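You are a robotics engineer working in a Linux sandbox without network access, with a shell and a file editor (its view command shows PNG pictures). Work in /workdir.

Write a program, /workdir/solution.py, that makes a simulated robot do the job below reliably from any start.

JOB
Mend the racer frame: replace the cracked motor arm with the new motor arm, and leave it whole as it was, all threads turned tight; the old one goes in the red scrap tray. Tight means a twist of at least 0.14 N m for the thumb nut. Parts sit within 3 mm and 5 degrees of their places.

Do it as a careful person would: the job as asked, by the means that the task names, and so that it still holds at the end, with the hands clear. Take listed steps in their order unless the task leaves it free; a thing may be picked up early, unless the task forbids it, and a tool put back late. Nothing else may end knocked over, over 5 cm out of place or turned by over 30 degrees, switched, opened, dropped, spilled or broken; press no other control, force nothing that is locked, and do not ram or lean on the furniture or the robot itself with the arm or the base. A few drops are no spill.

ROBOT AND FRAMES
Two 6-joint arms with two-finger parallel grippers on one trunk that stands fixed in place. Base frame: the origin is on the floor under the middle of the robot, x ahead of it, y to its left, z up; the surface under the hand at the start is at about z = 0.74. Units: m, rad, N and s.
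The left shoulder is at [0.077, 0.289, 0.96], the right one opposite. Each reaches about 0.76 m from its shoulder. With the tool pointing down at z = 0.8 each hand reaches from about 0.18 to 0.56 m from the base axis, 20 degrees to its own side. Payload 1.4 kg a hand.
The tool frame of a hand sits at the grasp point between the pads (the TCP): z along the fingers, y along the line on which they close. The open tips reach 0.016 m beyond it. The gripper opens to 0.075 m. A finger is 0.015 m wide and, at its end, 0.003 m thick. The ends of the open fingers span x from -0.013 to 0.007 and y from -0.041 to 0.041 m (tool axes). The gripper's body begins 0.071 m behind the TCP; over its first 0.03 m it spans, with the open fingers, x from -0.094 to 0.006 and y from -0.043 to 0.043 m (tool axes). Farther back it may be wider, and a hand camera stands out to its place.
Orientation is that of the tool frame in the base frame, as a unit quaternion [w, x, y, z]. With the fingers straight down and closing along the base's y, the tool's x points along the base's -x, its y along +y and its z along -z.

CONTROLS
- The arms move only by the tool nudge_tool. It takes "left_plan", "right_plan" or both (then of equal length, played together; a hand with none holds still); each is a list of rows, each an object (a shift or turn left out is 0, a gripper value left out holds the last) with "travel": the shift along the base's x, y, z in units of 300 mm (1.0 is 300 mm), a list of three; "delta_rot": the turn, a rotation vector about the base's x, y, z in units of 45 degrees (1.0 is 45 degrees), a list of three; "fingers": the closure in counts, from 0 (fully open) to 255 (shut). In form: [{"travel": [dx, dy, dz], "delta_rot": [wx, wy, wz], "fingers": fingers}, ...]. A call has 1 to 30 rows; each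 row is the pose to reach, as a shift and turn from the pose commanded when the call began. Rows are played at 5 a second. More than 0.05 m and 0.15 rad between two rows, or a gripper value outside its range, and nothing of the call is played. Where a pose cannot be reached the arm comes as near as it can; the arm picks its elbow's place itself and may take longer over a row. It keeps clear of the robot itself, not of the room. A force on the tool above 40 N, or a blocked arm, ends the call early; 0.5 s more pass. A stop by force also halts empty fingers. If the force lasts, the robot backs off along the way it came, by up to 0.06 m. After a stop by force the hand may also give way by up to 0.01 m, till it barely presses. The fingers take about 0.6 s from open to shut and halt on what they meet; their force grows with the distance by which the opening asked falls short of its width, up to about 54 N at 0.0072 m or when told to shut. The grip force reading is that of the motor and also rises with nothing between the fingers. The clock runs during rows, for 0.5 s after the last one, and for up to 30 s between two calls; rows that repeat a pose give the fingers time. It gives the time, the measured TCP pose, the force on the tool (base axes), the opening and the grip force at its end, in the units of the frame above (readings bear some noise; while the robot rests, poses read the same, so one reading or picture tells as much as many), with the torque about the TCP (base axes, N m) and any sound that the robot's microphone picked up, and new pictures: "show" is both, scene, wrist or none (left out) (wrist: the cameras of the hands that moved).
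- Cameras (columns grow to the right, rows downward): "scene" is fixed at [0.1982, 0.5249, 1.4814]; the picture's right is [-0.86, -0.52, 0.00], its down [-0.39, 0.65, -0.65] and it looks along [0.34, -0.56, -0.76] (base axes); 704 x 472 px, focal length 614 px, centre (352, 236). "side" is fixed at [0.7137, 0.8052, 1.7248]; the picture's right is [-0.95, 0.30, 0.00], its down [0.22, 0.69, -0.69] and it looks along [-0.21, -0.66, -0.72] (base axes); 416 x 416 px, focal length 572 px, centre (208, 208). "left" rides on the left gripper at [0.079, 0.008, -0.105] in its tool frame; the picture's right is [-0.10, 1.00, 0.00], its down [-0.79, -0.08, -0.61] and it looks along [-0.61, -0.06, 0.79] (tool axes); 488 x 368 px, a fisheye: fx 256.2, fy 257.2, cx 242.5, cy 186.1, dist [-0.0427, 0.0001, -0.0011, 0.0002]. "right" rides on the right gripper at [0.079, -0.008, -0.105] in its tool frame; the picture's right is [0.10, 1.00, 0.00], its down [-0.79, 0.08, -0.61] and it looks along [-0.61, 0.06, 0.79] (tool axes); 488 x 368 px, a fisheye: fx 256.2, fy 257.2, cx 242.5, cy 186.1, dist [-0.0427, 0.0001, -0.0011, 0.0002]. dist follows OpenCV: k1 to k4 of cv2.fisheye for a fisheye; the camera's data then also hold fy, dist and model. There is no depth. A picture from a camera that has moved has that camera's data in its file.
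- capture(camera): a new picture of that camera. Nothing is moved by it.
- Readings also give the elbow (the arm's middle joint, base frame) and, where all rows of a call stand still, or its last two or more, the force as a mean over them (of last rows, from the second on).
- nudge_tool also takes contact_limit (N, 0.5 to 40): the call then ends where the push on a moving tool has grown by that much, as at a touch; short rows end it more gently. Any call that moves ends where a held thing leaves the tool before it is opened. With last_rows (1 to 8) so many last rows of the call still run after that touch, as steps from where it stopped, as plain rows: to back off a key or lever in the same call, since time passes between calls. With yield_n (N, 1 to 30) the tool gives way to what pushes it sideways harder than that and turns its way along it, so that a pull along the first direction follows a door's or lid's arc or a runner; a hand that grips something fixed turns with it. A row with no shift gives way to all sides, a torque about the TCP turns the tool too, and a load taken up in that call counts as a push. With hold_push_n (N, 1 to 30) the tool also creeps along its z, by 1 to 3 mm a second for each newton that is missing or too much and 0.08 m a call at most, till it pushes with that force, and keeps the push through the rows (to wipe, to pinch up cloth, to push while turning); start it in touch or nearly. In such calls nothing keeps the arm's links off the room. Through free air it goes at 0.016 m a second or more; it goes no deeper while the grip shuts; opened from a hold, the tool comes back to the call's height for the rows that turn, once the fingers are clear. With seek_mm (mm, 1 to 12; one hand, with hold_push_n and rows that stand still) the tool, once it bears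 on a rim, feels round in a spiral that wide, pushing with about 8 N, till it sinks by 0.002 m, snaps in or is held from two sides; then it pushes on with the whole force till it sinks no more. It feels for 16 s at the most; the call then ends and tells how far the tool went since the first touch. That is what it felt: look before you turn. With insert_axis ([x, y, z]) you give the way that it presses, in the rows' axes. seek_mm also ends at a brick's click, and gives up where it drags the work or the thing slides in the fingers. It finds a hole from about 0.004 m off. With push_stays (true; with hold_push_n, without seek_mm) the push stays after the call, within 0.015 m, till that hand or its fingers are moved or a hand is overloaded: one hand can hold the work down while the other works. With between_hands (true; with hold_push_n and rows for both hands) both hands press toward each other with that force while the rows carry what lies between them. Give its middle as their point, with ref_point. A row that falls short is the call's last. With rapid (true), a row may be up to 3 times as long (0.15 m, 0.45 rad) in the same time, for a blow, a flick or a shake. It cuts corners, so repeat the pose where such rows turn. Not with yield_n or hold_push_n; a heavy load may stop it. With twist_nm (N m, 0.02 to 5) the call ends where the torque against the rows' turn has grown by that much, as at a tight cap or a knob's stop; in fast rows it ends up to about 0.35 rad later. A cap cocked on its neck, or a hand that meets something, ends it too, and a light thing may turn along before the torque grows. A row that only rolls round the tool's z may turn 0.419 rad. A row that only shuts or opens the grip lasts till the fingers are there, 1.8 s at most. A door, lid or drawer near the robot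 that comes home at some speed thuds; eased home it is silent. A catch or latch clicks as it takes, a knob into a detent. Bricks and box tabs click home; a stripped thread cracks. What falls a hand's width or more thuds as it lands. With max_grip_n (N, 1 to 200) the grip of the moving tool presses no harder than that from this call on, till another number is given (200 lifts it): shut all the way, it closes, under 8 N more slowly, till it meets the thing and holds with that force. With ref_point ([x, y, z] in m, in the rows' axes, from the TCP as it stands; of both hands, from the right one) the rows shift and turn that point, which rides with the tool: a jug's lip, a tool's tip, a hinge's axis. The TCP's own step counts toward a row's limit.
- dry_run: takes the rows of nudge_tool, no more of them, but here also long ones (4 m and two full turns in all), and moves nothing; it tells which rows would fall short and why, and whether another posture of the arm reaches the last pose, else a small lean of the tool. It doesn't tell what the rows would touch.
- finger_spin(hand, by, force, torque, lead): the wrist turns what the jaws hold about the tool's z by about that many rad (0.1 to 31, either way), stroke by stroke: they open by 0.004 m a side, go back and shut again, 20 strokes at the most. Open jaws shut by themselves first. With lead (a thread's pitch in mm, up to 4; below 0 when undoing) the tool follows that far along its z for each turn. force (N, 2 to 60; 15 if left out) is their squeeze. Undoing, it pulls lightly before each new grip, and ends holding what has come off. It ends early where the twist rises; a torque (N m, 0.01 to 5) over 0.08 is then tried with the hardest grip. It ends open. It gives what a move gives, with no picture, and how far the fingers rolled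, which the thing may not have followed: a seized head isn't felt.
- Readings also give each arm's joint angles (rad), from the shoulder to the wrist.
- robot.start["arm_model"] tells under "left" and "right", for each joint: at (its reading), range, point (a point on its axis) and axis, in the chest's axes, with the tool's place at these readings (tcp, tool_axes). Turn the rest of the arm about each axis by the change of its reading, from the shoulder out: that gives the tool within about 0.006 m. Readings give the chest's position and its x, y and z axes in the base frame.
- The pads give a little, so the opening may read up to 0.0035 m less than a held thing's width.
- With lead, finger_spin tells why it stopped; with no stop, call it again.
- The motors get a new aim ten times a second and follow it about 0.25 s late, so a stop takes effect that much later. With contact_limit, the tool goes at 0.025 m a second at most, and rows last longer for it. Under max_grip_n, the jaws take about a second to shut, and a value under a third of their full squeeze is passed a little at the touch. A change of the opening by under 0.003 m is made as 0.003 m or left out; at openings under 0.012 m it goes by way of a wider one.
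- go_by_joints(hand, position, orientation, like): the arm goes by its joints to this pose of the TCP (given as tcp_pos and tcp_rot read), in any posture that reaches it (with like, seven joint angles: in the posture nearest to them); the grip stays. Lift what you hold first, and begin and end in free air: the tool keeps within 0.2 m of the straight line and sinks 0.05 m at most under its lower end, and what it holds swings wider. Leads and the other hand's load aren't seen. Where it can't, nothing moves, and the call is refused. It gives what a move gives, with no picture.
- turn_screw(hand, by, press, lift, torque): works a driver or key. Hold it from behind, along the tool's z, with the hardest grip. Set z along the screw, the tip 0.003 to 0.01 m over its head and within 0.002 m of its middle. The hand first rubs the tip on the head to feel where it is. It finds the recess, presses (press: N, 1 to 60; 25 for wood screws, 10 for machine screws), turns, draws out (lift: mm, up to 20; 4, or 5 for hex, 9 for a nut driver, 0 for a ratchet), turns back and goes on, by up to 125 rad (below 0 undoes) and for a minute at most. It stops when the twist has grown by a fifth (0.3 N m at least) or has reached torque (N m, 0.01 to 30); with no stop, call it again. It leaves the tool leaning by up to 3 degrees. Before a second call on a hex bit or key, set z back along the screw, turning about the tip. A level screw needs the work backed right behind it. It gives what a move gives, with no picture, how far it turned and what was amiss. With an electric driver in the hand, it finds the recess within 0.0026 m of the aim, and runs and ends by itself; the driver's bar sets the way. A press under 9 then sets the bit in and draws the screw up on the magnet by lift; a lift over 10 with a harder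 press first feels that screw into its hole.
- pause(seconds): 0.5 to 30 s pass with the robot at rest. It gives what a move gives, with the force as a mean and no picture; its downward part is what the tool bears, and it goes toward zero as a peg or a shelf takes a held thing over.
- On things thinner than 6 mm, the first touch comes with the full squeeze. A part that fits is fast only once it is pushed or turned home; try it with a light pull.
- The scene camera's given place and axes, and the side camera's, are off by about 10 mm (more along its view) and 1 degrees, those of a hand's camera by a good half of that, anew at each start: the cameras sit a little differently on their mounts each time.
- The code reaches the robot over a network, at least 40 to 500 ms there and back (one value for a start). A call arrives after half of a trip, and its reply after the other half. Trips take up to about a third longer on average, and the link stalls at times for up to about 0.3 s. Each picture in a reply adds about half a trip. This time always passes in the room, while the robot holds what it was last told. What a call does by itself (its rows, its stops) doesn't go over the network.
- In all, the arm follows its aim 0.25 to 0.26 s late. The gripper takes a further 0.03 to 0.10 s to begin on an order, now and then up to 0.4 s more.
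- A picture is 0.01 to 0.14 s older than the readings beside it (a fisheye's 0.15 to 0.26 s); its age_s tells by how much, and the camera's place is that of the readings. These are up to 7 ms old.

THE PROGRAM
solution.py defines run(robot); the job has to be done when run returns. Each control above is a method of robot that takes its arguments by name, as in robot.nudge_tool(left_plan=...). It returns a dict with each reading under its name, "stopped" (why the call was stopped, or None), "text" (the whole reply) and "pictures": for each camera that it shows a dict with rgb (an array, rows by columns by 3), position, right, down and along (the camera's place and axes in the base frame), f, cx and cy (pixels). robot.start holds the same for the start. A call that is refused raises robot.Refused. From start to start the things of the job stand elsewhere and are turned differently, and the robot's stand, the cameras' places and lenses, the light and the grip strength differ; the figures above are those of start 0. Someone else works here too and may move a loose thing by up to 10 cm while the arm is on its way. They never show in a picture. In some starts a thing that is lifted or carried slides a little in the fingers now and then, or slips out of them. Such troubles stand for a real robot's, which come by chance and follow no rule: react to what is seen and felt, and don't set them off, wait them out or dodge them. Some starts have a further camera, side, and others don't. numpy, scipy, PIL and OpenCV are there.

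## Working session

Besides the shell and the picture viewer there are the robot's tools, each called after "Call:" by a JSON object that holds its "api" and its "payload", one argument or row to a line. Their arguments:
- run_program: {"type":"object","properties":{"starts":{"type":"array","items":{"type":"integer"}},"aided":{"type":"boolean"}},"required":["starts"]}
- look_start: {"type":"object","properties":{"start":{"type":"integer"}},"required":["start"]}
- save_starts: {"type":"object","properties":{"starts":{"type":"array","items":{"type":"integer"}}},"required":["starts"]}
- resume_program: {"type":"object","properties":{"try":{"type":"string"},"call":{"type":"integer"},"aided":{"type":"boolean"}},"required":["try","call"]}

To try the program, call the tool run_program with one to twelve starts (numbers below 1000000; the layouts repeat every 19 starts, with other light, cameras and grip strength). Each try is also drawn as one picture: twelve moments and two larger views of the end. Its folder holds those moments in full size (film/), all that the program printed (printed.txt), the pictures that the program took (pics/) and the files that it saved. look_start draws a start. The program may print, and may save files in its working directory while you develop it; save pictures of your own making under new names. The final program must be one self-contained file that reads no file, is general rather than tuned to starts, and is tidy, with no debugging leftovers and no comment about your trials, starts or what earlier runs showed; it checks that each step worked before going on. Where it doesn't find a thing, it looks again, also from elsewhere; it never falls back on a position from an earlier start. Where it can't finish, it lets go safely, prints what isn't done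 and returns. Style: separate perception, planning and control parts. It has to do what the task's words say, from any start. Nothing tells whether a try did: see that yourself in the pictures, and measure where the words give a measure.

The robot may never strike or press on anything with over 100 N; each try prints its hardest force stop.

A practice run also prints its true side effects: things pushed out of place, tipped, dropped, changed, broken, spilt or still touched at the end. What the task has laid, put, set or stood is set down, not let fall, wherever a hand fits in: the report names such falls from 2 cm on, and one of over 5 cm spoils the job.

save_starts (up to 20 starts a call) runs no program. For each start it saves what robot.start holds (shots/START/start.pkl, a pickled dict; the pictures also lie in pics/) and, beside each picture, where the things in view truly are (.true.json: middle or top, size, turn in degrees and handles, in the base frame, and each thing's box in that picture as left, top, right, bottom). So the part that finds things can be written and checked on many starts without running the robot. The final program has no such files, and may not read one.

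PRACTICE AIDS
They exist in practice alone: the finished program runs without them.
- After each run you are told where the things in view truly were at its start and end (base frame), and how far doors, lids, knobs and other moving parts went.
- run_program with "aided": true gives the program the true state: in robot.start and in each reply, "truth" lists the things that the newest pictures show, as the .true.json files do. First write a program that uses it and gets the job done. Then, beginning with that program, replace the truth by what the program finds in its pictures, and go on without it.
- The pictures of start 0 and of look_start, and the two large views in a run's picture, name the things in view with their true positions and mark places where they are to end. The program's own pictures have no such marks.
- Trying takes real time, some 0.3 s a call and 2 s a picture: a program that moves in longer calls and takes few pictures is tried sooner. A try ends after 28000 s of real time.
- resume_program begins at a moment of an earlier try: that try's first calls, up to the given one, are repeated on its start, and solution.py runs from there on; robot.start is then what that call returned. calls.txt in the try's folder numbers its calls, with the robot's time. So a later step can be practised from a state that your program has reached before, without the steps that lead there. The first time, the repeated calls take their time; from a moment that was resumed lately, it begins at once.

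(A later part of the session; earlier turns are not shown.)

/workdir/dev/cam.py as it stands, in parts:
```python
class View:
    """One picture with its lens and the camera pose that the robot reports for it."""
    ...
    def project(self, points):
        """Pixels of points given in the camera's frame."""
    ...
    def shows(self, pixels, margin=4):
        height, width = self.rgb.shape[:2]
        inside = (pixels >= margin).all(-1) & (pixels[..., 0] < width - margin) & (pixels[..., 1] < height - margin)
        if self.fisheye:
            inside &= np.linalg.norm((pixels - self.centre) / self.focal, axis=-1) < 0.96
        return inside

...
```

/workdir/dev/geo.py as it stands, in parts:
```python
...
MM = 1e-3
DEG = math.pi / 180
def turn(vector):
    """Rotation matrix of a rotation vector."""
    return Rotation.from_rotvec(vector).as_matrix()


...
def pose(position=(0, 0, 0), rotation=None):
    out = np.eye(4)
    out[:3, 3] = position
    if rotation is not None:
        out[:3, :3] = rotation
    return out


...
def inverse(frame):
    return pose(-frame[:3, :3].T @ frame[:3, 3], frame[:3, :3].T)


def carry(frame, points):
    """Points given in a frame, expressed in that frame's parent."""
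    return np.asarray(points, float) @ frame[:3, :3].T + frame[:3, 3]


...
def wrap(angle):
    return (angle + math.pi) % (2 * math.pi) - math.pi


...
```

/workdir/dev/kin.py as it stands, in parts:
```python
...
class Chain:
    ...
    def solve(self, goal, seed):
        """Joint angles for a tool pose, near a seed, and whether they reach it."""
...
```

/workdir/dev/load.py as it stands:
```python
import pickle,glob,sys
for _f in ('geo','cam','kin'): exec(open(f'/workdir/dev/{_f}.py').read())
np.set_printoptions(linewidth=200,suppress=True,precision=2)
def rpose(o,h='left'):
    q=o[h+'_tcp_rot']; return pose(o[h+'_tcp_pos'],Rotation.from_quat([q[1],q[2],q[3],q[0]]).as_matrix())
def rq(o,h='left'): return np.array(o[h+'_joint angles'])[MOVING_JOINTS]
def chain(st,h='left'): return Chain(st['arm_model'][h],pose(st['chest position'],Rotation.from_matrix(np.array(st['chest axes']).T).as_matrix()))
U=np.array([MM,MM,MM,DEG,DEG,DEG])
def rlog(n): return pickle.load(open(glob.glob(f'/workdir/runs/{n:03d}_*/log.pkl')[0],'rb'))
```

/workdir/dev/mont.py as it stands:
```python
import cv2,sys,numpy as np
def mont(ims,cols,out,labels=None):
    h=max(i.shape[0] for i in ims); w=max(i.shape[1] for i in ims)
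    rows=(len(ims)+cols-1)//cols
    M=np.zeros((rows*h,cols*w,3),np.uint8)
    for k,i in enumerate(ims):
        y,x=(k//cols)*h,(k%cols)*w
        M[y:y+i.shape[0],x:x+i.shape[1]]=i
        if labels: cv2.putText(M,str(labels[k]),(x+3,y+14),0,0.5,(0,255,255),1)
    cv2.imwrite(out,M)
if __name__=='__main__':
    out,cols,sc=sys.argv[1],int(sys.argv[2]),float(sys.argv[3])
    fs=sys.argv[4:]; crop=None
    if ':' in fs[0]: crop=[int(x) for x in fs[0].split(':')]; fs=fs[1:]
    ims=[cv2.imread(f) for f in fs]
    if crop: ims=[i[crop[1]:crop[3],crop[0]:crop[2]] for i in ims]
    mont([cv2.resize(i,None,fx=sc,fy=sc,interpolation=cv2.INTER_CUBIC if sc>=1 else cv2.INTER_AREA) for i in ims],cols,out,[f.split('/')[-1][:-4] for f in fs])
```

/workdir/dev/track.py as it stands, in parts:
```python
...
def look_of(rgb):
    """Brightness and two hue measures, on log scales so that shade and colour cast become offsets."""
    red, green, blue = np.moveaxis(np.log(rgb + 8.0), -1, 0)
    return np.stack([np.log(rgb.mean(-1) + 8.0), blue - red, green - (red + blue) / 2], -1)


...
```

Call:
{"api": "resume_program", "payload": {
  "try": "008_start3",
  "call": 79,
  "aided": true
}}

```text
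start 3: the program ran to its end; ended at 708 s after 80 calls; force stops 0; side effects: none; picture: runs/010_start3/film.png
truly, at the start (base frame, m): motor arm middle [0.529, 0.101, 0.78], turned -45.0 degrees; motor arm middle [0.529, 0.199, 0.78], turned 45.0 degrees; motor arm middle [0.431, 0.199, 0.78], turned 135.0 degrees; motor arm middle [0.515, 0.344, 0.757], turned -107.0 degrees; clamp plate middle [0.48, 0.15, 0.779], turned -90.0 degrees; thumb nut middle [0.428, 0.15, 0.781], turned -90.0 degrees; thumb nut middle [0.532, 0.15, 0.781], turned -90.0 degrees; cracked motor arm middle [0.431, 0.101, 0.78], turned -135.0 degrees; red scrap tray top [0.47, -0.1, 0.744], turned -90.0 degrees; receiver box middle [0.265, 0.17, 0.755], turned -96.0 degrees; racer body middle [0.48, 0.15, 0.763], turned -90.0 degrees; scrap tray middle [0.47, -0.1, 0.754], turned -90.0 degrees
truly, at the end (base frame, m): motor arm middle [0.529, 0.1, 0.78], turned -44.0 degrees; motor arm middle [0.529, 0.199, 0.78], turned 46.0 degrees; motor arm middle [0.431, 0.199, 0.78], turned 135.0 degrees; motor arm middle [0.515, 0.344, 0.757], turned -107.0 degrees; clamp plate middle [0.377, 0.415, 0.75], turned -90.0 degrees; thumb nut middle [0.341, 0.296, 0.748], turned -94.0 degrees; thumb nut middle [0.372, 0.323, 0.748], turned 145.0 degrees; cracked motor arm middle [0.432, 0.1, 0.78], turned -133.0 degrees; red scrap tray top [0.47, -0.1, 0.744], turned -90.0 degrees; racer body middle [0.48, 0.149, 0.763], turned -90.0 degrees; receiver box middle [0.265, 0.17, 0.755], turned -96.0 degrees; scrap tray middle [0.47, -0.1, 0.754], turned -90.0 degrees; leaflet middle [0.773, 0.231, 0.873], turned -78.0 degrees
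0), ([0.372, 0.323, 0.748], 145.0, 0)]
[136]  fit 0.89 507 err [-1.58 -0.57 -0.44  0.23  0.52 -0.1 ]
[137]  fit 0.79 442 err [-1.59 -0.81 -2.15  0.26  0.47 -0.05]
[138]  fit 0.76 364 err [-0.51 -1.12 -1.58  0.12 -0.03  0.01]
F [0.5, 0.9, 0.6] T [0.01, -0.01, -0.02] w 29.4 g 28 [([0.48, 0.149, 0.779], -90.0, 0)]
[140] [-0.8   0.14 -3.92  0.06  0.27 -0.06] F [-0.7, -0.2, -0.2] T [-0.02, -0.05, 0.02] w 29.4 g 28
[([0.479, 0.149, 0.781], -90.0, 0), ([0.48, 0.149, 0.763], -90.0, 0)]
[141] [-0.97  0.19 -6.55  0.16  0.37 -0.15] F [0.8, -0.7, -0.4] T [-0.02, 0.0, 0.01] w 29.4 g 28
[([0.479, 0.15, 0.783], -90.0, 1), ([0.48, 0.149, 0.763], -90.0, 0)]
[142] [-1.01  0.94 -6.19  0.25  0.59 -0.13] F [1.7, -0.8, -0.1] T [0.03, 0.05, 0.02] w 29.4 g 28
[([0.478, 0.15, 0.794], -90.0, 1), ([0.48, 0.149, 0.763], -90.0, 0)]
[143] [-0.54  0.86 -4.86  0.1   0.23 -0.11] F [0.4, 0.6, -0.6] T [0.01, -0.02, 0.02] w 29.4 g 28
[([0.479, 0.149, 0.829], -90.0, 1), ([0.48, 0.149, 0.763], -90.0, 0)]
[144] [-2.99 -0.42 -2.5  -0.15  0.57  0.09] F [-1.6, -1.3, -0.9] T [0.03, 0.0, -0.01] w 29.4 g 28
[145] [-2.19 -0.52 -2.57 -0.02  0.46 -0.13] F [1.2, -0.1, 0.1] T [-0.03, 0.04, 0.02] w 29.4 g 28
[146] [-1.35 -0.28 -2.43  0.1   0.22 -0.11] F [0.6, 1.0, -0.5] T [0.01, -0.01, 0.0] w 29.4 g 28
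[([0.377, 0.415, 0.751], -90.0, 1)]
[148] [-1.01  0.62 -2.4   0.07  0.11  0.12] F [-0.5, -0.4, -1.4] T [0.02, 0.01, 0.04] w 50.2 g 0
[149] [-1.19 -0.21 -2.79  0.08  0.11  0.  ] F [0.1, 0.4, -0.7] T [0.02, -0.01, 0.0] w 50.2 g 0
[([0.377, 0.415, 0.75], -90.0, 0)]
[150] [-0.26 -0.04 -1.57 -0.13 -0.19 -0.42] F [-2.6, 0.0, 0.0] T [-0.03, -0.03, 0.01] w 74.9 g 0
[151] [-3.3   0.26 -6.46 -0.09  0.48 -0.04] F [2.1, 0.1, -1.3] T [-0.06, 0.02, 0.02] w 74.9 g 0
[152] [ 0.34 -0.55  0.32 -0.18 -0.   -0.2 ] F [-2.1, 0.8, 0.0] T [0.0, -0.01, -0.03] w 74.9 g 0
[153] [-0.53 -3.23 -0.36 -0.17  0.01 -0.2 ] F [-3.0, 0.6, -0.4] T [-0.02, 0.01, 0.05] w 74.9 g 0
[154] [-1.34  1.26 -4.39  0.12  0.49 -0.35] F [2.5, -0.8, -0.9] T [0.03, 0.02, -0.04] w 74.9 g 0
[155] [-3.46  1.49 -5.86  0.25  0.75  0.01] F [3.5, -1.5, 0.1] T [0.01, 0.03, 0.02] w 74.9 g 0
[156] [-1.8   0.92 -5.17  0.12  0.32 -0.13] F [4.0, -1.6, -0.1] T [0.01, 0.01, 0.03] w 74.9 g 0
[157] [-0.37  0.31 -2.77 -0.08  0.14  0.28] F [1.0, -0.6, -0.8] T [-0.01, 0.0, 0.01] w 74.9 g 0
[158] [ 0.07 -0.51 -2.51 -0.01 -0.31 -0.58] F [1.0, -0.5, 0.0] T [0.03, 0.08, 0.01] w 54.9 g 0
[159] [ 0.25  1.21 -4.08  0.08  0.09 -0.08] F [-0.1, -0.2, -0.4] T [-0.02, -0.01, 0.02] w 74.9 g 0
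```

```bash
cd /workdir/runs/010_start3; sed -n 1,48p printed.txt | cut -c1-200; ls pics | grep png | tr '\n' ' '
```

```text
calib 0.925531914893617
calib 0.92
0.8357843137254902
[82] [-2.1   0.44 -1.78 -0.01  0.2  -0.07] F [-0.5, -0.1, -0.6] T [-0.04, -0.01, -0.02] w 20.8 g 22
[83] [-0.23  1.32 -0.65  0.1  -0.24  0.12] F [1.1, -0.3, -0.6] T [0.01, -0.01, 0.01] w 20.8 g 22
[84] [-2.64  1.13 -2.81  0.16  0.37  0.05] F [0.3, 0.5, 1.0] T [0.02, 0.03, -0.01] w 20.8 g 22
[85] [-0.2   0.51 -1.57  0.21 -0.05  0.  ] F [-0.3, -0.6, 0.6] T [-0.01, 0.02, -0.02] w 20.8 g 22
[([0.341, 0.296, 0.752], -94.0, 0), ([0.532, 0.15, 0.781], -90.0, 0)]
[87] [ 2.45  0.59  0.11  0.11 -0.25  0.02] F [0.8, 0.1, -1.3] T [0.05, -0.03, 0.04] w 33.8 g 0
[88] [ 1.07  0.5  -1.17 -0.05 -0.03  0.08] F [0.4, 0.0, -1.4] T [0.02, -0.07, 0.01] w 33.8 g 0
[([0.341, 0.296, 0.748], -94.0, 0), ([0.532, 0.15, 0.781], -90.0, 0)]
[89]  fit 0.79 611 err [ 1.08 -0.37  0.12  0.51 -0.08  0.46]
[90]  fit 0.76 554 err [ 0.13 -0.92  1.77  0.45  0.09 -0.11]
[91]  fit 0.79 521 err [-0.1  -0.9   1.29  0.4  -0.16 -0.15]
0 [([0.341, 0.296, 0.748], -94.0, 0), ([0.533, 0.151, 0.781], 46.0, 1)] F [-0.8, 0.2, 1.9] T [-0.08, -0.11, -0.05] w 20.8 g 37
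1 [([0.341, 0.296, 0.748], -94.0, 0), ([0.532, 0.15, 0.782], -179.0, 1)] F [0.7, 1.1, 1.6] T [-0.04, -0.05, -0.06] w 20.3 g 37
2 [([0.341, 0.296, 0.748], -94.0, 0), ([0.532, 0.15, 0.782], -45.0, 1)] F [-3.2, 1.6, -0.1] T [-0.1, -0.1, -0.05] w 20.8 g 38
3 [([0.341, 0.296, 0.748], -94.0, 0), ([0.532, 0.15, 0.782], 90.0, 0)] F [-2.5, 1.9, 0.6] T [-0.09, -0.08, -0.04] w 20.3 g 38
4 [([0.341, 0.296, 0.748], -94.0, 0), ([0.532, 0.15, 0.783], -134.0, 0)] F [-3.6, 1.4, 0.2] T [-0.05, -0.09, -0.06] w 20.8 g 38
5 [([0.341, 0.296, 0.748], -94.0, 0), ([0.532, 0.15, 0.783], 1.0, 0)] F [-3.2, 1.6, 0.5] T [-0.06, -0.09, -0.05] w 20.3 g 35
6 [([0.341, 0.296, 0.748], -94.0, 0), ([0.532, 0.149, 0.784], 136.0, 1)] F [-2.5, 2.0, 0.0] T [-0.06, -0.09, -0.03] w 20.8 g 38
7 [([0.341, 0.296, 0.748], -94.0, 0), ([0.532, 0.149, 0.784], -89.0, 0)] F [-2.0, 1.2, -0.9] T [-0.06, -0.1, -0.05] w 20.3 g 38
8 [([0.341, 0.296, 0.748], -94.0, 0), ([0.532, 0.15, 0.784], 47.0, 0)] F [-3.3, 1.1, 0.9] T [-0.03, -0.09, -0.05] w 20.8 g 34
9 [([0.341, 0.296, 0.748], -94.0, 0), ([0.532, 0.15, 0.785], -178.0, 1)] F [-2.9, 1.4, 0.4] T [-0.07, -0.15, -0.01] w 20.3 g 36
10 [([0.341, 0.296, 0.748], -94.0, 0), ([0.532, 0.15, 0.785], -43.0, 1)] F [-0.6, 1.2, 2.9] T [-0.09, -0.07, -0.04] w 20.8 g 37
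11 [([0.341, 0.296, 0.748], -94.0, 0), ([0.532, 0.15, 0.785], 93.0, 1)] F [3.0, -0.4, 1.3] T [-0.06, -0.03, -0.01] w 20.3 g 38
12 [([0.341, 0.296, 0.748], -94.0, 0), ([0.532, 0.15, 0.786], -131.0, 1)] F [-2.6, 1.9, 0.5] T [-0.07, -0.12, -0.06] w 20.8 g 34
13 [([0.341, 0.296, 0.748], -94.0, 0), ([0.532, 0.149, 0.786], 4.0, 0)] F [-4.3, 2.3, -0.4] T [-0.05, -0.15, -0.04] w 20.5 g 38
14 [([0.341, 0.296, 0.748], -94.0, 0), ([0.532, 0.15, 0.787], 139.0, 0)] F [-2.7, 2.6, 0.2] T [-0.08, -0.11, -0.02] w 20.8 g 38
15 [([0.341, 0.296, 0.748], -94.0, 0), ([0.531, 0.15, 0.787], -86.0, 1)] F [-2.2, 1.3, 2.8] T [-0.04, -0.05, 0.03] w 20.5 g 38
16 [([0.341, 0.296, 0.748], -94.0, 0), ([0.532, 0.15, 0.788], 55.0, 1)] F [-0.2, 0.6, -0.3] T [-0.01, -0.02, -0.01] w 20.5 g 37
17 [([0.341, 0.296, 0.748], -94.0, 0), ([0.532, 0.149, 0.787], -169.0, 1)] F [-0.5, 0.7, 0.8] T [-0.04, 0.0, 0.02] w 20.8 g 38
[127] [-1.13  2.28 -2.83  0.39  0.34  0.13] F [3.3, -1.2, -0.5] T [0.03, 0.0, -0.01] w 20.8 g 38
[128] [-0.97  2.62 -6.96  0.41  0.35  0.03] F [2.3, -1.4, -0.9] T [0.01, -0.03, -0.03] w 20.8 g 38
[129] [-1.87  1.42 -7.35  0.4   0.67  0.01] F [2.2, -0.6, 0.1] T [0.02, 0.0, 0.05] w 20.8 g 38
[130] [-1.28  0.4  -2.31  0.22  0.41 -0.03] F [2.7, -0.5, 0.1] T [0.03, 0.06, 0.06] w 20.8 g 38
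[131] [-1.88  0.36 -2.67  0.27  0.41 -0.37] F [-0.8, 0.4, 0.5] T [0.0, 0.01, -0.01] w 20.8 g 38
[132] [-1.88 -0.03 -1.9   0.11  0.52 -0.04] F [-0.9, -0.4, 1.0] T [0.03, 0.02, -0.03] w 20.8 g 38
[([0.341, 0.296, 0.748], -94.0, 0), ([0.372, 0.323, 0.751], 145.0, 0)]
[134] [-0.98 -1.08  0.05  0.11  0.06 -0.15] F [0.5, 0.0, -1.6] T [0.0, -0.04, -0.01] w 33.8 g 0
[135] [-1.79  0.12 -1.42  0.2   0.18  0.09] F [-0.1, -0.7, -1.3] T [0.01, -0.07, -0.03] w 33.8 g 0
[([0.341, 0.296, 0.748], -94.0, 0), ([0.372, 0.323, 0.748], 145.0, 0)]
[136]  fit 0.89 507 err [-1.58 -0.57 -0.44  0.23  0.52 -0.1 ]
[137]  fit 0.79 442 err [-1.59 -0.81 -2.15  0.26  0.47 -0.05]
[138]  fit 0.76 364 err [-0.51 -1.12 -1.58  0.12 -0.03  0.01]
F [0.5, 0.9, 0.6] T [0.01, -0.01, -0.02] w 29.4 g 28 [([0.48, 0.149, 0.779], -90.0, 0)]
[140] [-0.8   0.14 -3.92  0.06  0.27 -0.06] F [-0.7, -0.2, -0.2] T [-0.02, -0.05, 0.02] w 29.4 g 28
[([0.479, 0.149, 0.781], -90.0, 0), ([0.48, 0.149, 0.763], -90.0, 0)]
111_left.png 113_left.png 114_left.png 115_left.png 116_left.png 117_left.png 118_left.png 119_left.png 120_left.png 121_left.png 122_left.png 124_left.png 125_left.png 168_left.png 169_left.png 170_left.png 171_left.png 172_left.png 173_left.png 174_left.png 175_left.png 176_left.png 177_left.png 178_left.png 179_left.png 180_left.png 182_left.png 183_left.png 184_left.png 185_left.png 186_left.png 187_left.png 188_left.png 189_left.png 190_left.png 191_left.png 192_left.png 193_left.png 194_left.png 196_left.png 197_left.png 198_left.png 199_left.png 200_left.png 201_left.png 202_left.png 
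```

```bash
cd /workdir/runs/010_start3; python3 ../../dev/mont.py /workdir/v/m.png 3 1.2 pics/182_left.png pics/184_left.png pics/185_left.png pics/191_left.png pics/192_left.png pics/193_left.png pics/194_left.png pics/196_left.png  pics/197_left.png pics/199_left.png pics/200_left.png pics/201_left.png
```

```text
(no output)
```

View /workdir/v/m.png

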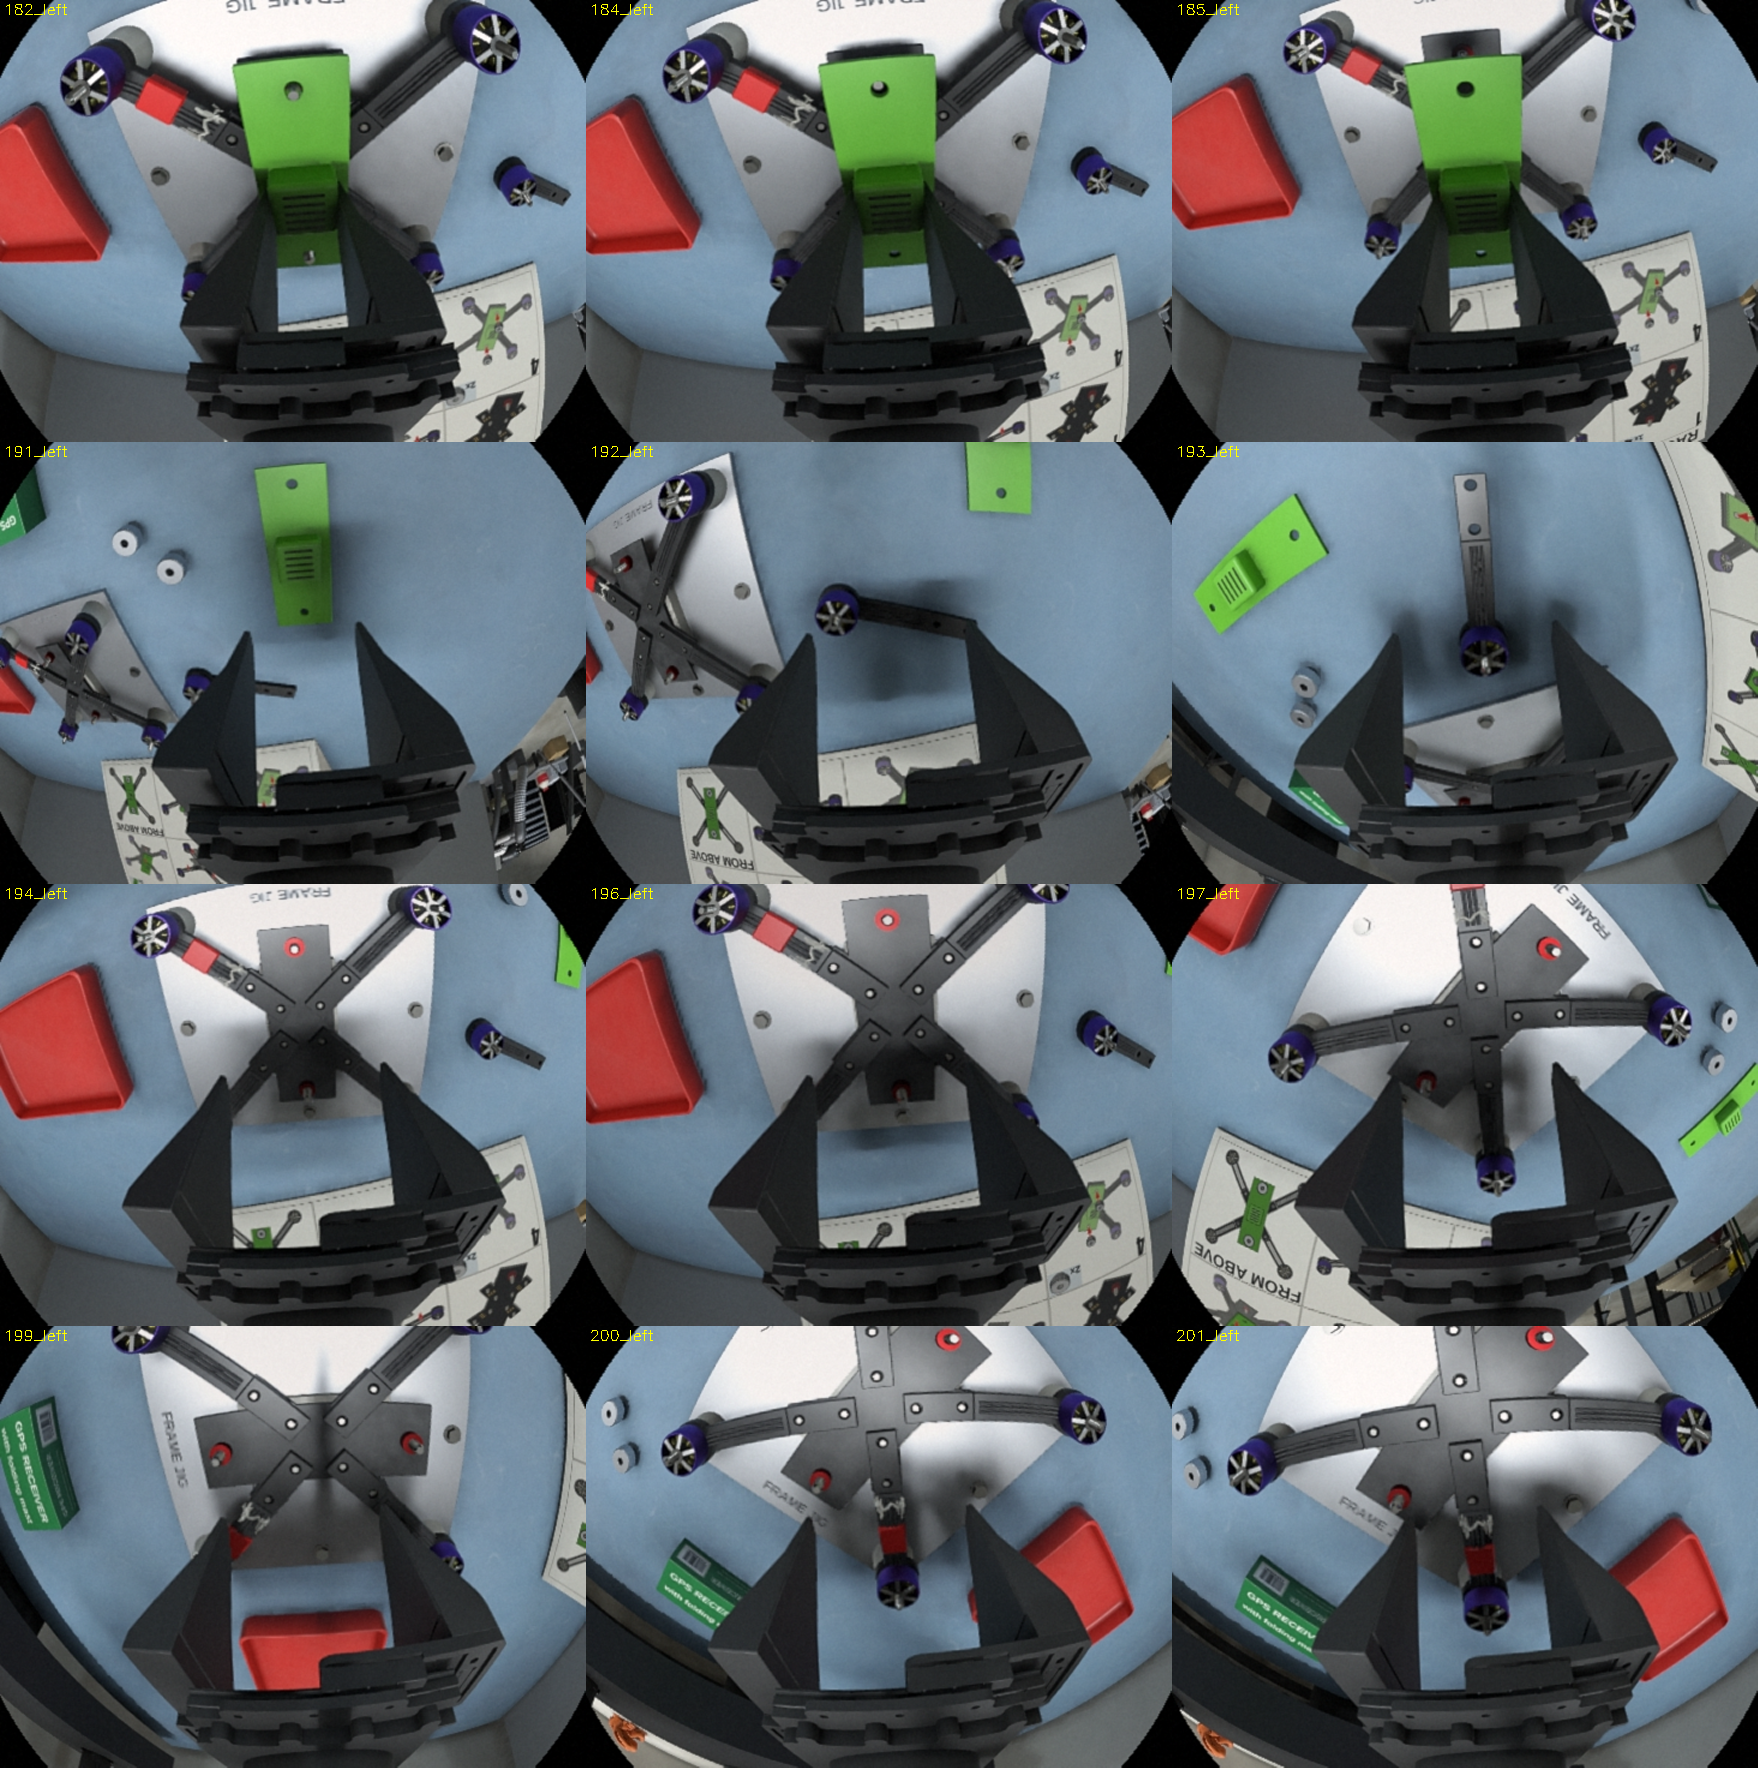

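```bash
cd /workdir/runs/010_start3; python3 - <<'E'
import cv2,sys
sys.path.insert(0,'/workdir/dev')
from mont import mont
def c(n,x,y,w=170,h=170,s=4.5): 
    i=cv2.imread('pics/%d_left.png'%n)[y:y+h,x:x+w]; i=(255*(i/255.)**0.7).astype('uint8'); return cv2.resize(i,None,fx=s,fy=s,interpolation=cv2.INTER_CUBIC)
mont([c(201,170,30),c(199,160,30),c(193,170,20),c(182,160,30)],2,'/workdir/v/m.png')
E
```

```text
(no output)
```

View /workdir/v/m.png

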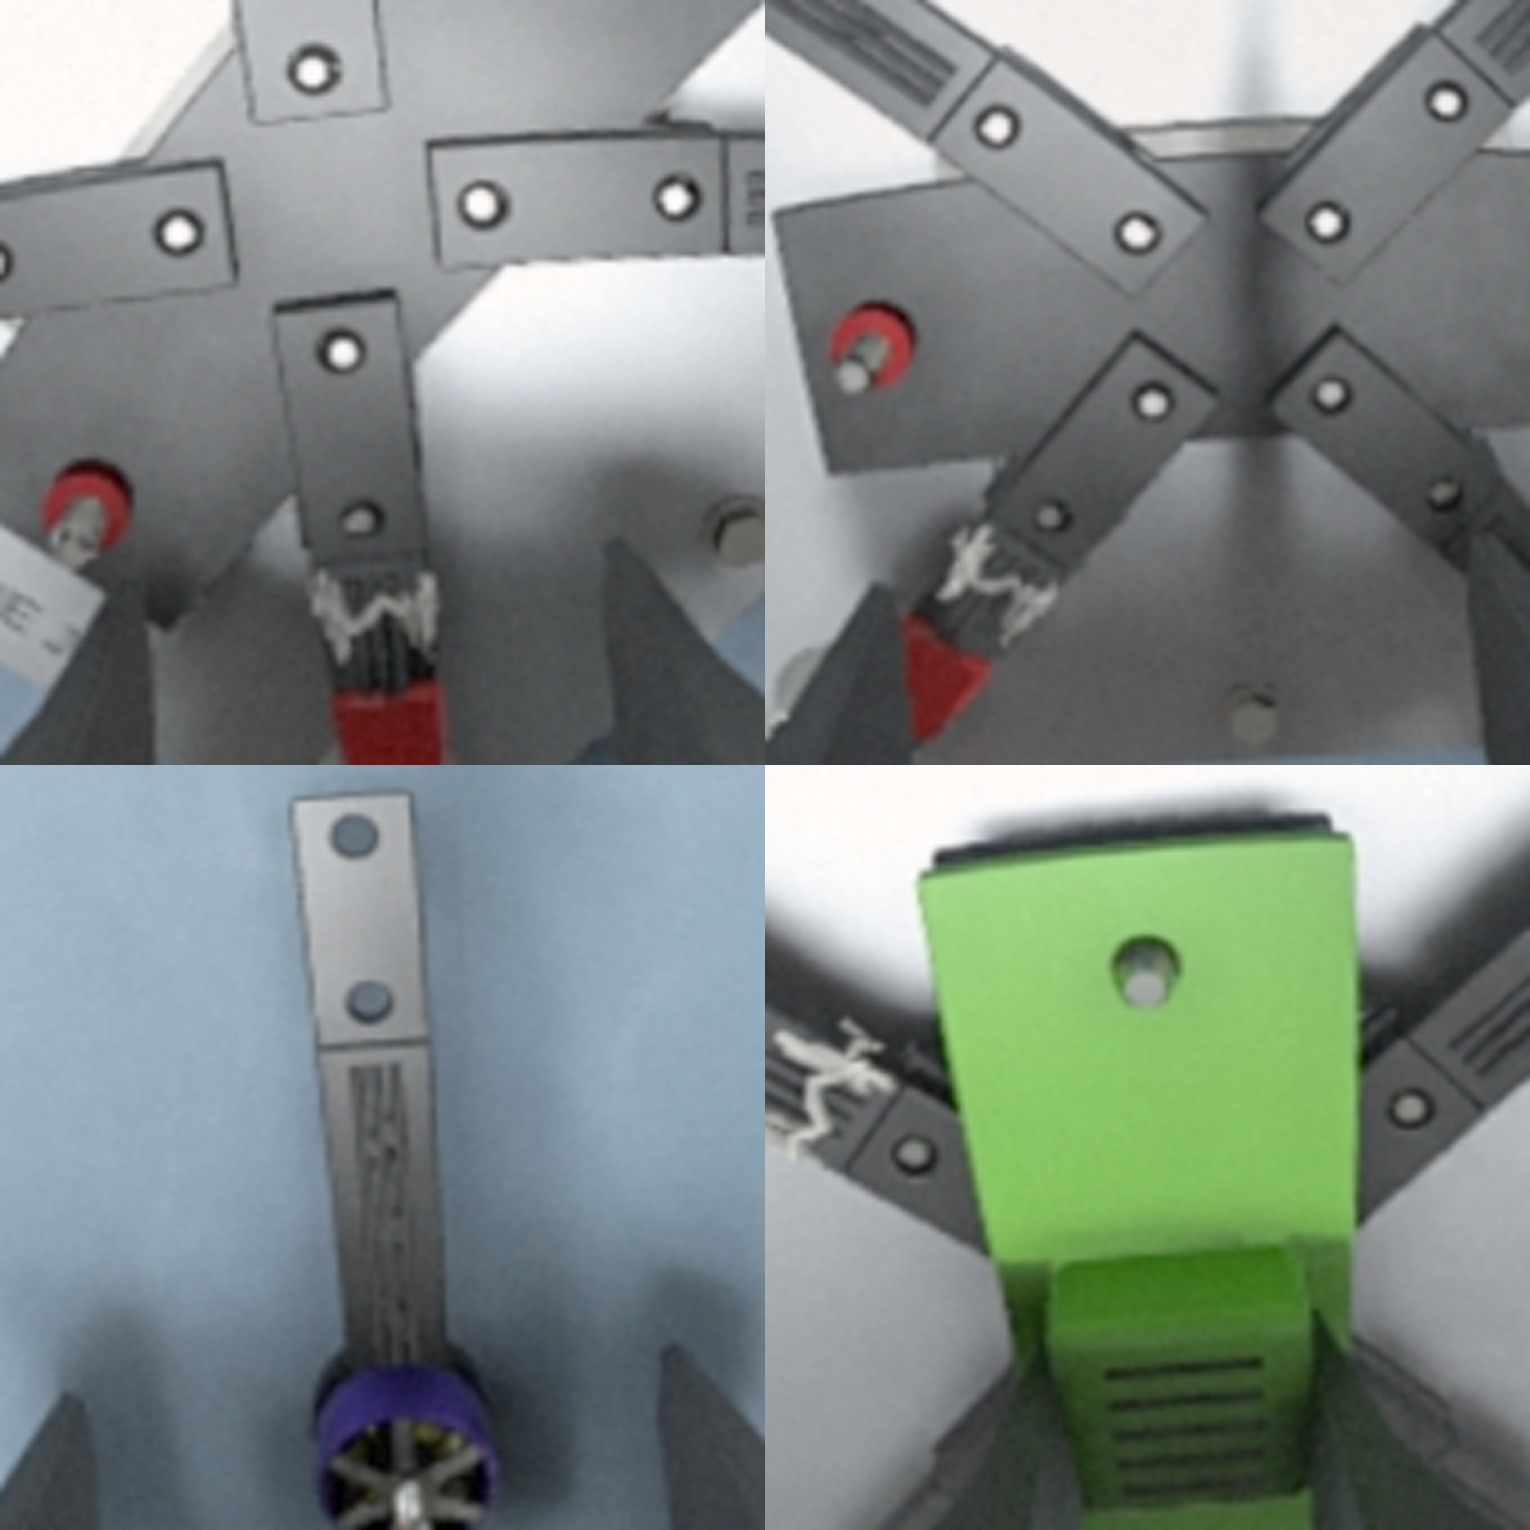

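```bash
cd /workdir/dev; cat > t12.py <<'E'
exec(open('load.py').read())
import json
TOOL_DOWN = np.diag([-1.0, 1.0, -1.0])
def tool_axes(yaw, lean=0.0): return turn((0, 0, yaw)) @ turn((0, -lean, 0)) @ TOOL_DOWN
def pad_pose(tip,yaw,lean):
    R=tool_axes(yaw,lean); p=np.array(tip)-R@np.array([-0.5,0,10])*MM
    p[2]=tip[2]+(16*math.cos(lean)+5.5*abs(math.sin(lean)))*MM
    return pose(p,R)
def ok(ch,p,yaw,lean,sh):
    j1=math.atan2(p[1]-sh,p[0]-0.077)
    seed=ch.zero.copy(); seed[0]*=1
    best=None
    for roll in (0,-1.5,1.5):
        s=ch.zero.copy(); s[5]=roll
        q,r=ch.solve(pad_pose(p,yaw,lean),s)
        if r: return q
    return None
def show(ch,p,yaw,sh,leans=(-20,-10,0,10,20,30,40)):
    out=''
    for l in leans:
        q=ok(ch,p,yaw,l*DEG,sh)
        out+=' -- ' if q is None else '%3d '%(100*min(np.min(q-ch.limits[:,0]),np.min(ch.limits[:,1]-q),0.99))
    return out
for n in range(19):
    st=pickle.load(open(f'/workdir/shots/{n}/start.pkl','rb'))
    th=[t for f in glob.glob(f'/workdir/shots/{n}/pics/*.true.json') for t in json.load(open(f))['things']]
    b=[t for t in th if t['name']=='racer body'][0]['centre']; a=[t for t in th if t['name']=='motor arm' and t['centre'][2]<0.77][0]
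    L,R=chain(st,'left'),chain(st,'right')
    if n==0: print(L.limits,L.zero,R.zero)
    r=0.06; seat=np.array([b[0]-r*.707,b[1]-r*.707,0.764])
    y=a['yaw']*DEG; pk=np.array([a['centre'][0]+(r-0.0695)*math.cos(y),a['centre'][1]+(r-0.0695)*math.sin(y),0.741])
    print(n,b[:2],np.round(st['chest position'],3),a['centre'][:2],a['yaw'])
    print('   L seat -135:',show(L,seat,-135*DEG,.289),'| 45:',show(L,seat,45*DEG,.289),' || pick same',show(L,pk,y,.289),'| opp',show(L,pk,wrap(y+math.pi),.289))
    print('   R seat -135:',show(R,seat,-135*DEG,-.289),'| 45:',show(R,seat,45*DEG,-.289))
E
python3 t12.py
```

```text
[[-2.58  3.02]
 [-1.54  2.06]
 [ 0.03  3.05]
 [-1.54  1.54]
 [ 0.03  3.11]
 [-2.06  2.06]] [0.57 0.33 1.49 1.31 1.56 0.57] [0.52 0.23 1.61 1.29 1.56 0.52]
0 [0.53, 0.05] [-0.   -0.    0.96] [0.464, 0.253] -74.0
   L seat -135:  45  42  37  28  12  --  --  | 45:  --  --  22  35  41  45  45   || pick same  52  67  80  89  83  77  71  | opp  35  29  22  13   4  --  -- 
   R seat -135:  --  --  --  --  --  --  --  | 45:  --  --  --  40  86  99  99 
1 [0.48, 0.15] [0.   0.   0.96] [0.431, 0.402] -18.0
   L seat -135:  41  34  27  19  11   1  --  | 45:  43  57  68  77  77  71  65   || pick same  32  58  82  99  99  85  70  | opp  --  --  --  --  --  --  -- 
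   R seat -135:  --  --  --  --  --  --  --  | 45:  --  --  --  --  72  99  99 
2 [0.53, 0.15] [0.   0.   0.96] [0.444, 0.423] -127.0
   L seat -135:  33  27  21  14   6  --  --  | 45:  12  35  51  63  73  78  73   || pick same  --  --  --  --  --  --  --  | opp  12  45  72  96  99  99  86 
   R seat -135:  --  --  --  --  --  --  --  | 45:  --  --  --  --  --  89  99 
3 [0.48, 0.15] [0.   0.   0.96] [0.515, 0.344] -107.0
   L seat -135:  41  34  27  19  11   1  --  | 45:  43  57  68  77  77  71  65   || pick same  28  22  16   9   1  --  --  | opp  19  43  60  73  85  83  80 
   R seat -135:  --  --  --  --  --  --  --  | 45:  --  --  --  --  72  99  99 
4 [0.53, 0.15] [ 0.   -0.    0.96] [0.514, 0.387] 166.0
   L seat -135:  33  27  21  14   6  --  --  | 45:  12  35  51  63  73  78  74   || pick same  --  --  --  --  --  --  --  | opp  --  --  44  78  99  99  99 
   R seat -135:  --  --  --  --  --  --  --  | 45:  --  --  --  --  --  89  99 
5 [0.53, 0.15] [-0.    0.    0.96] [0.444, 0.439] -8.0
   L seat -135:  33  27  21  14   6  --  --  | 45:  12  35  51  63  73  78  74   || pick same  15  47  75  99  99  93  77  | opp  --  --  --  --  --  --  -- 
   R seat -135:  --  --  --  --  --  --  --  | 45:  --  --  --  --  --  89  99 
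6 [0.48, 0.1] [ 0.   -0.    0.96] [0.506, 0.385] 104.0
   L seat -135:  50  43  37  29  21  12   0  | 45:  40  52  61  68  67  60  53   || pick same  64  57  50  43  36  27  16  | opp  55  62  65  59  52  44  35 
   R seat -135:  --  --  --  --  --  --  --  | 45:  --  --  --  47  90  99  99 
7 [0.53, 0.05] [-0.    0.    0.96] [0.538, 0.241] 44.0
   L seat -135:  44  42  37  28  12  --  --  | 45:  --  --  22  34  41  45  45   || pick same  --  12  48  71  91  99  94  | opp  --  --  --  --  --  --  -- 
   R seat -135:  --  --  --  --  --  --  --  | 45:  --  --  --  40  86  99  99 
8 [0.53, 0.05] [-0.    0.    0.96] [0.437, 0.292] -145.0
   L seat -135:  44  42  37  28  12  --  --  | 45:  --  --  22  34  41  45  45   || pick same  --  --  --  --  --  --  --  | opp  29  56  80  99  99  89  75 
   R seat -135:  --  --  --  --  --  --  --  | 45:  --  --  --  40  86  99  99 
9 [0.48, 0.2] [ 0.   -0.    0.96] [0.417, 0.37] -22.0
   L seat -135:  30  23  16   8  --  --  --  | 45:  43  59  73  85  89  83  78   || pick same  40  65  88  99  91  75  61  | opp  --  --  --  --  --  --  -- 
   R seat -135:  --  --  --  --  --  --  --  | 45:  --  --  --  --  --  85  99 
10 [0.48, 0.05] [ 0.   -0.    0.96] [0.246, 0.276] 63.0
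   L seat -135:  58  51  45  38  31  22  12  | 45:  34  44  52  56  57  51  43   || pick same  60  49  40  33  30  30  29  | opp  34  30  30  25   7  --  -- 
   R seat -135:  --  --  --  --  --  --  --  | 45:  --  --  18  67  99  99  99 
11 [0.53, 0.1] [0.   0.   0.96] [0.41, 0.352] -131.0
   L seat -135:  42  36  30  23  16   7  --  | 45:  --  26  41  52  60  66  62   || pick same  --  --  --  --  --  --  --  | opp  42  65  87  99  95  80  67 
   R seat -135:  --  --  --  --  --  --  --  | 45:  --  --  --  --  71  99  99 
12 [0.48, 0.1] [-0.    0.    0.96] [0.313, 0.333] 179.0
   L seat -135:  50  43  37  29  21  12   0  | 45:  40  52  61  68  67  60  53   || pick same  --  --  --  --  --  --  --  | opp  62  85  86  67  48  30  13 
   R seat -135:  --  --  --  --  --  --  --  | 45:  --  --  --  47  90  99  99 
13 [0.53, 0.1] [-0.   -0.    0.96] [0.511, 0.445] -68.0
   L seat -135:  42  36  30  23  16   7  --  | 45:  --  26  41  52  60  66  62   || pick same  49  56  61  56  50  42  33  | opp  58  59  52  46  38  30  20 
   R seat -135:  --  --  --  --  --  --  --  | 45:  --  --  --  --  71  99  99 
14 [0.48, 0.2] [0.   0.   0.96] [0.441, 0.393] 116.0
   L seat -135:  30  23  16   8  --  --  --  | 45:  43  59  73  85  89  83  78   || pick same  51  43  36  27  18   8  --  | opp  64  75  83  76  68  61  53 
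   R seat -135:  --  --  --  --  --  --  --  | 45:  --  --  --  --  --  86  99 
15 [0.48, 0.15] [ 0.   -0.    0.96] [0.512, 0.337] -53.0
   L seat -135:  41  34  27  19  11   0  --  | 45:  43  57  68  77  77  71  65   || pick same  15  42  63  80  95  99  89  | opp  13   8   2  --  --  --  -- 
   R seat -135:  --  --  --  --  --  --  --  | 45:  --  --  --  --  72  99  99 
16 [0.48, 0.05] [0.   0.   0.96] [0.537, 0.252] -112.0
   L seat -135:  58  51  45  38  31  22  12  | 45:  34  44  51  56  57  51  43   || pick same  39  33  27  20  12   3  --  | opp  11  36  52  63  72  71  66 
   R seat -135:  --  --  --  --  --  --  --  | 45:  --  --  18  67  99  99  99 
17 [0.53, 0.1] [-0.   -0.    0.96] [0.454, 0.282] 148.0
   L seat -135:  42  36  30  23  16   7  --  | 45:  --  26  41  52  60  66  62   || pick same  --  --  --  --  --  --  --  | opp  14  46  74  99  99  95  78 
   R seat -135:  --  --  --  --  --  --  --  | 45:  --  --  --  --  70  99  99 
18 [0.48, 0.05] [0.   0.   0.96] [0.566, 0.369] -124.0
   L seat -135:  58  51  45  38  31  22  12  | 45:  34  44  51  56  57  51  43   || pick same  --  --  --  --  --  --  --  | opp  --  --  --  51  79  99  98 
   R seat -135:  --  --  --  --  --  --  --  | 45:  --  --  18  67  99  99  99 
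```

```bash
cd /workdir/dev; mkdir -p old; cp geo.py cam.py kin.py track.py shapes.py hand.py percept.py dbg.py old/; cat > t13.py <<'E'
exec(open('load.py').read()); exec(open('track.py').read())
import json
# table look per picture, and other materials at known places
for n in range(0,19):
    st=pickle.load(open(f'/workdir/shots/{n}/start.pkl','rb'))
    th=[t for f in glob.glob(f'/workdir/shots/{n}/pics/*.true.json') for t in json.load(open(f))['things']]
    b=[t for t in th if t['name']=='racer body'][0]['centre']
    out=''
    for cam,p in st['pictures'].items():
        v=View(p); X,Y=np.meshgrid(np.arange(0.25,0.6,0.01),np.arange(-0.3,0.5,0.01)); P=np.c_[X.ravel(),Y.ravel(),np.full(X.size,0.74)]
        px=v.project(carry(inverse(v.reported),P)); px=px[v.shows(px)].astype(int); lk=look_of(cv2.blur(v.rgb,(3,3))[px[:,1],px[:,0]])
        m=(lk[:,1]>0.15)&(lk[:,1]<0.6)&(lk[:,0]>4)&(np.abs(lk[:,2])<0.2)
        out+=' %s %s %.2f'%(cam,np.median(lk[m],0),m.mean())
    print(n,out)
E
python3 t13.py
```

```text
0  scene [5.02 0.28 0.04] 0.55 right [5.04 0.28 0.04] 0.71 left [5.13 0.27 0.04] 0.72 side [4.9  0.24 0.03] 0.69
1  scene [4.84 0.24 0.03] 0.71 right [4.82 0.3  0.01] 0.63 left [4.75 0.22 0.02] 0.64 side [4.81 0.24 0.01] 0.48
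2  scene [4.87 0.27 0.02] 0.56 right [5.21 0.28 0.02] 0.73 left [4.95 0.24 0.03] 0.72 side [4.83 0.28 0.02] 0.63
3  scene [5.09 0.37 0.02] 0.47 right [5.16 0.35 0.04] 0.69 left [4.96 0.31 0.03] 0.62 side [4.98 0.31 0.04] 0.73
4  scene [4.9  0.2  0.02] 0.54 right [4.94 0.23 0.02] 0.65 left [4.69 0.18 0.02] 0.62 side [4.89 0.23 0.01] 0.71
5  scene [4.88 0.18 0.03] 0.49 right [4.81 0.16 0.03] 0.06 left [4.87 0.22 0.04] 0.70 side [4.75 0.16 0.03] 0.33
6  scene [4.91 0.23 0.04] 0.70 right [5.02 0.24 0.05] 0.67 left [5.   0.28 0.05] 0.67 side [4.9  0.25 0.03] 0.47
7  scene [4.79 0.16 0.03] 0.39 right [ 4.63  0.17 -0.06] 0.00 left [4.71 0.16 0.04] 0.07 side [4.71 0.15 0.04] 0.04
8  scene [5.04 0.21 0.02] 0.60 right [5.22 0.17 0.01] 0.66 left [5.13 0.24 0.01] 0.70 side [5.01 0.28 0.02] 0.48
9  scene [4.84 0.26 0.01] 0.69 right [4.79 0.28 0.03] 0.64 left [4.76 0.46 0.05] 0.70 side [4.75 0.33 0.03] 0.46
10  scene [5.01 0.17 0.04] 0.51 right [5.14 0.21 0.05] 0.67 left [4.9  0.16 0.04] 0.08 side [5.1  0.18 0.04] 0.68
11  scene [4.87 0.17 0.01] 0.25 right [4.94 0.16 0.01] 0.23 left [4.88 0.19 0.02] 0.63 side [4.82 0.17 0.01] 0.46
12  scene [4.74 0.26 0.02] 0.61 right [4.91 0.3  0.02] 0.67 left [4.98 0.36 0.03] 0.65 side [4.8  0.21 0.02] 0.70
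13  scene [4.83 0.29 0.03] 0.59 right [4.81 0.27 0.03] 0.75 left [4.79 0.27 0.03] 0.70 side [4.73 0.28 0.04] 0.71
14  scene [4.91 0.44 0.02] 0.80 right [4.83 0.29 0.04] 0.62 left [4.82 0.34 0.03] 0.65 side [4.82 0.35 0.03] 0.46
15  scene [4.83 0.3  0.03] 0.64 right [5.02 0.29 0.02] 0.70 left [4.73 0.19 0.02] 0.61 side [4.87 0.33 0.03] 0.70
16  scene [4.8  0.29 0.01] 0.66 right [4.79 0.33 0.03] 0.68 left [4.83 0.27 0.02] 0.69 side [4.82 0.27 0.03] 0.72
17  scene [4.96 0.33 0.05] 0.72 right [5.07 0.22 0.04] 0.71 left [5.19 0.26 0.06] 0.70 side [4.88 0.21 0.04] 0.56
18  scene [4.9  0.34 0.02] 0.73 right [5.05 0.26 0.01] 0.66 left [4.92 0.3  0.02] 0.65 side [4.85 0.27 0.01] 0.68
```

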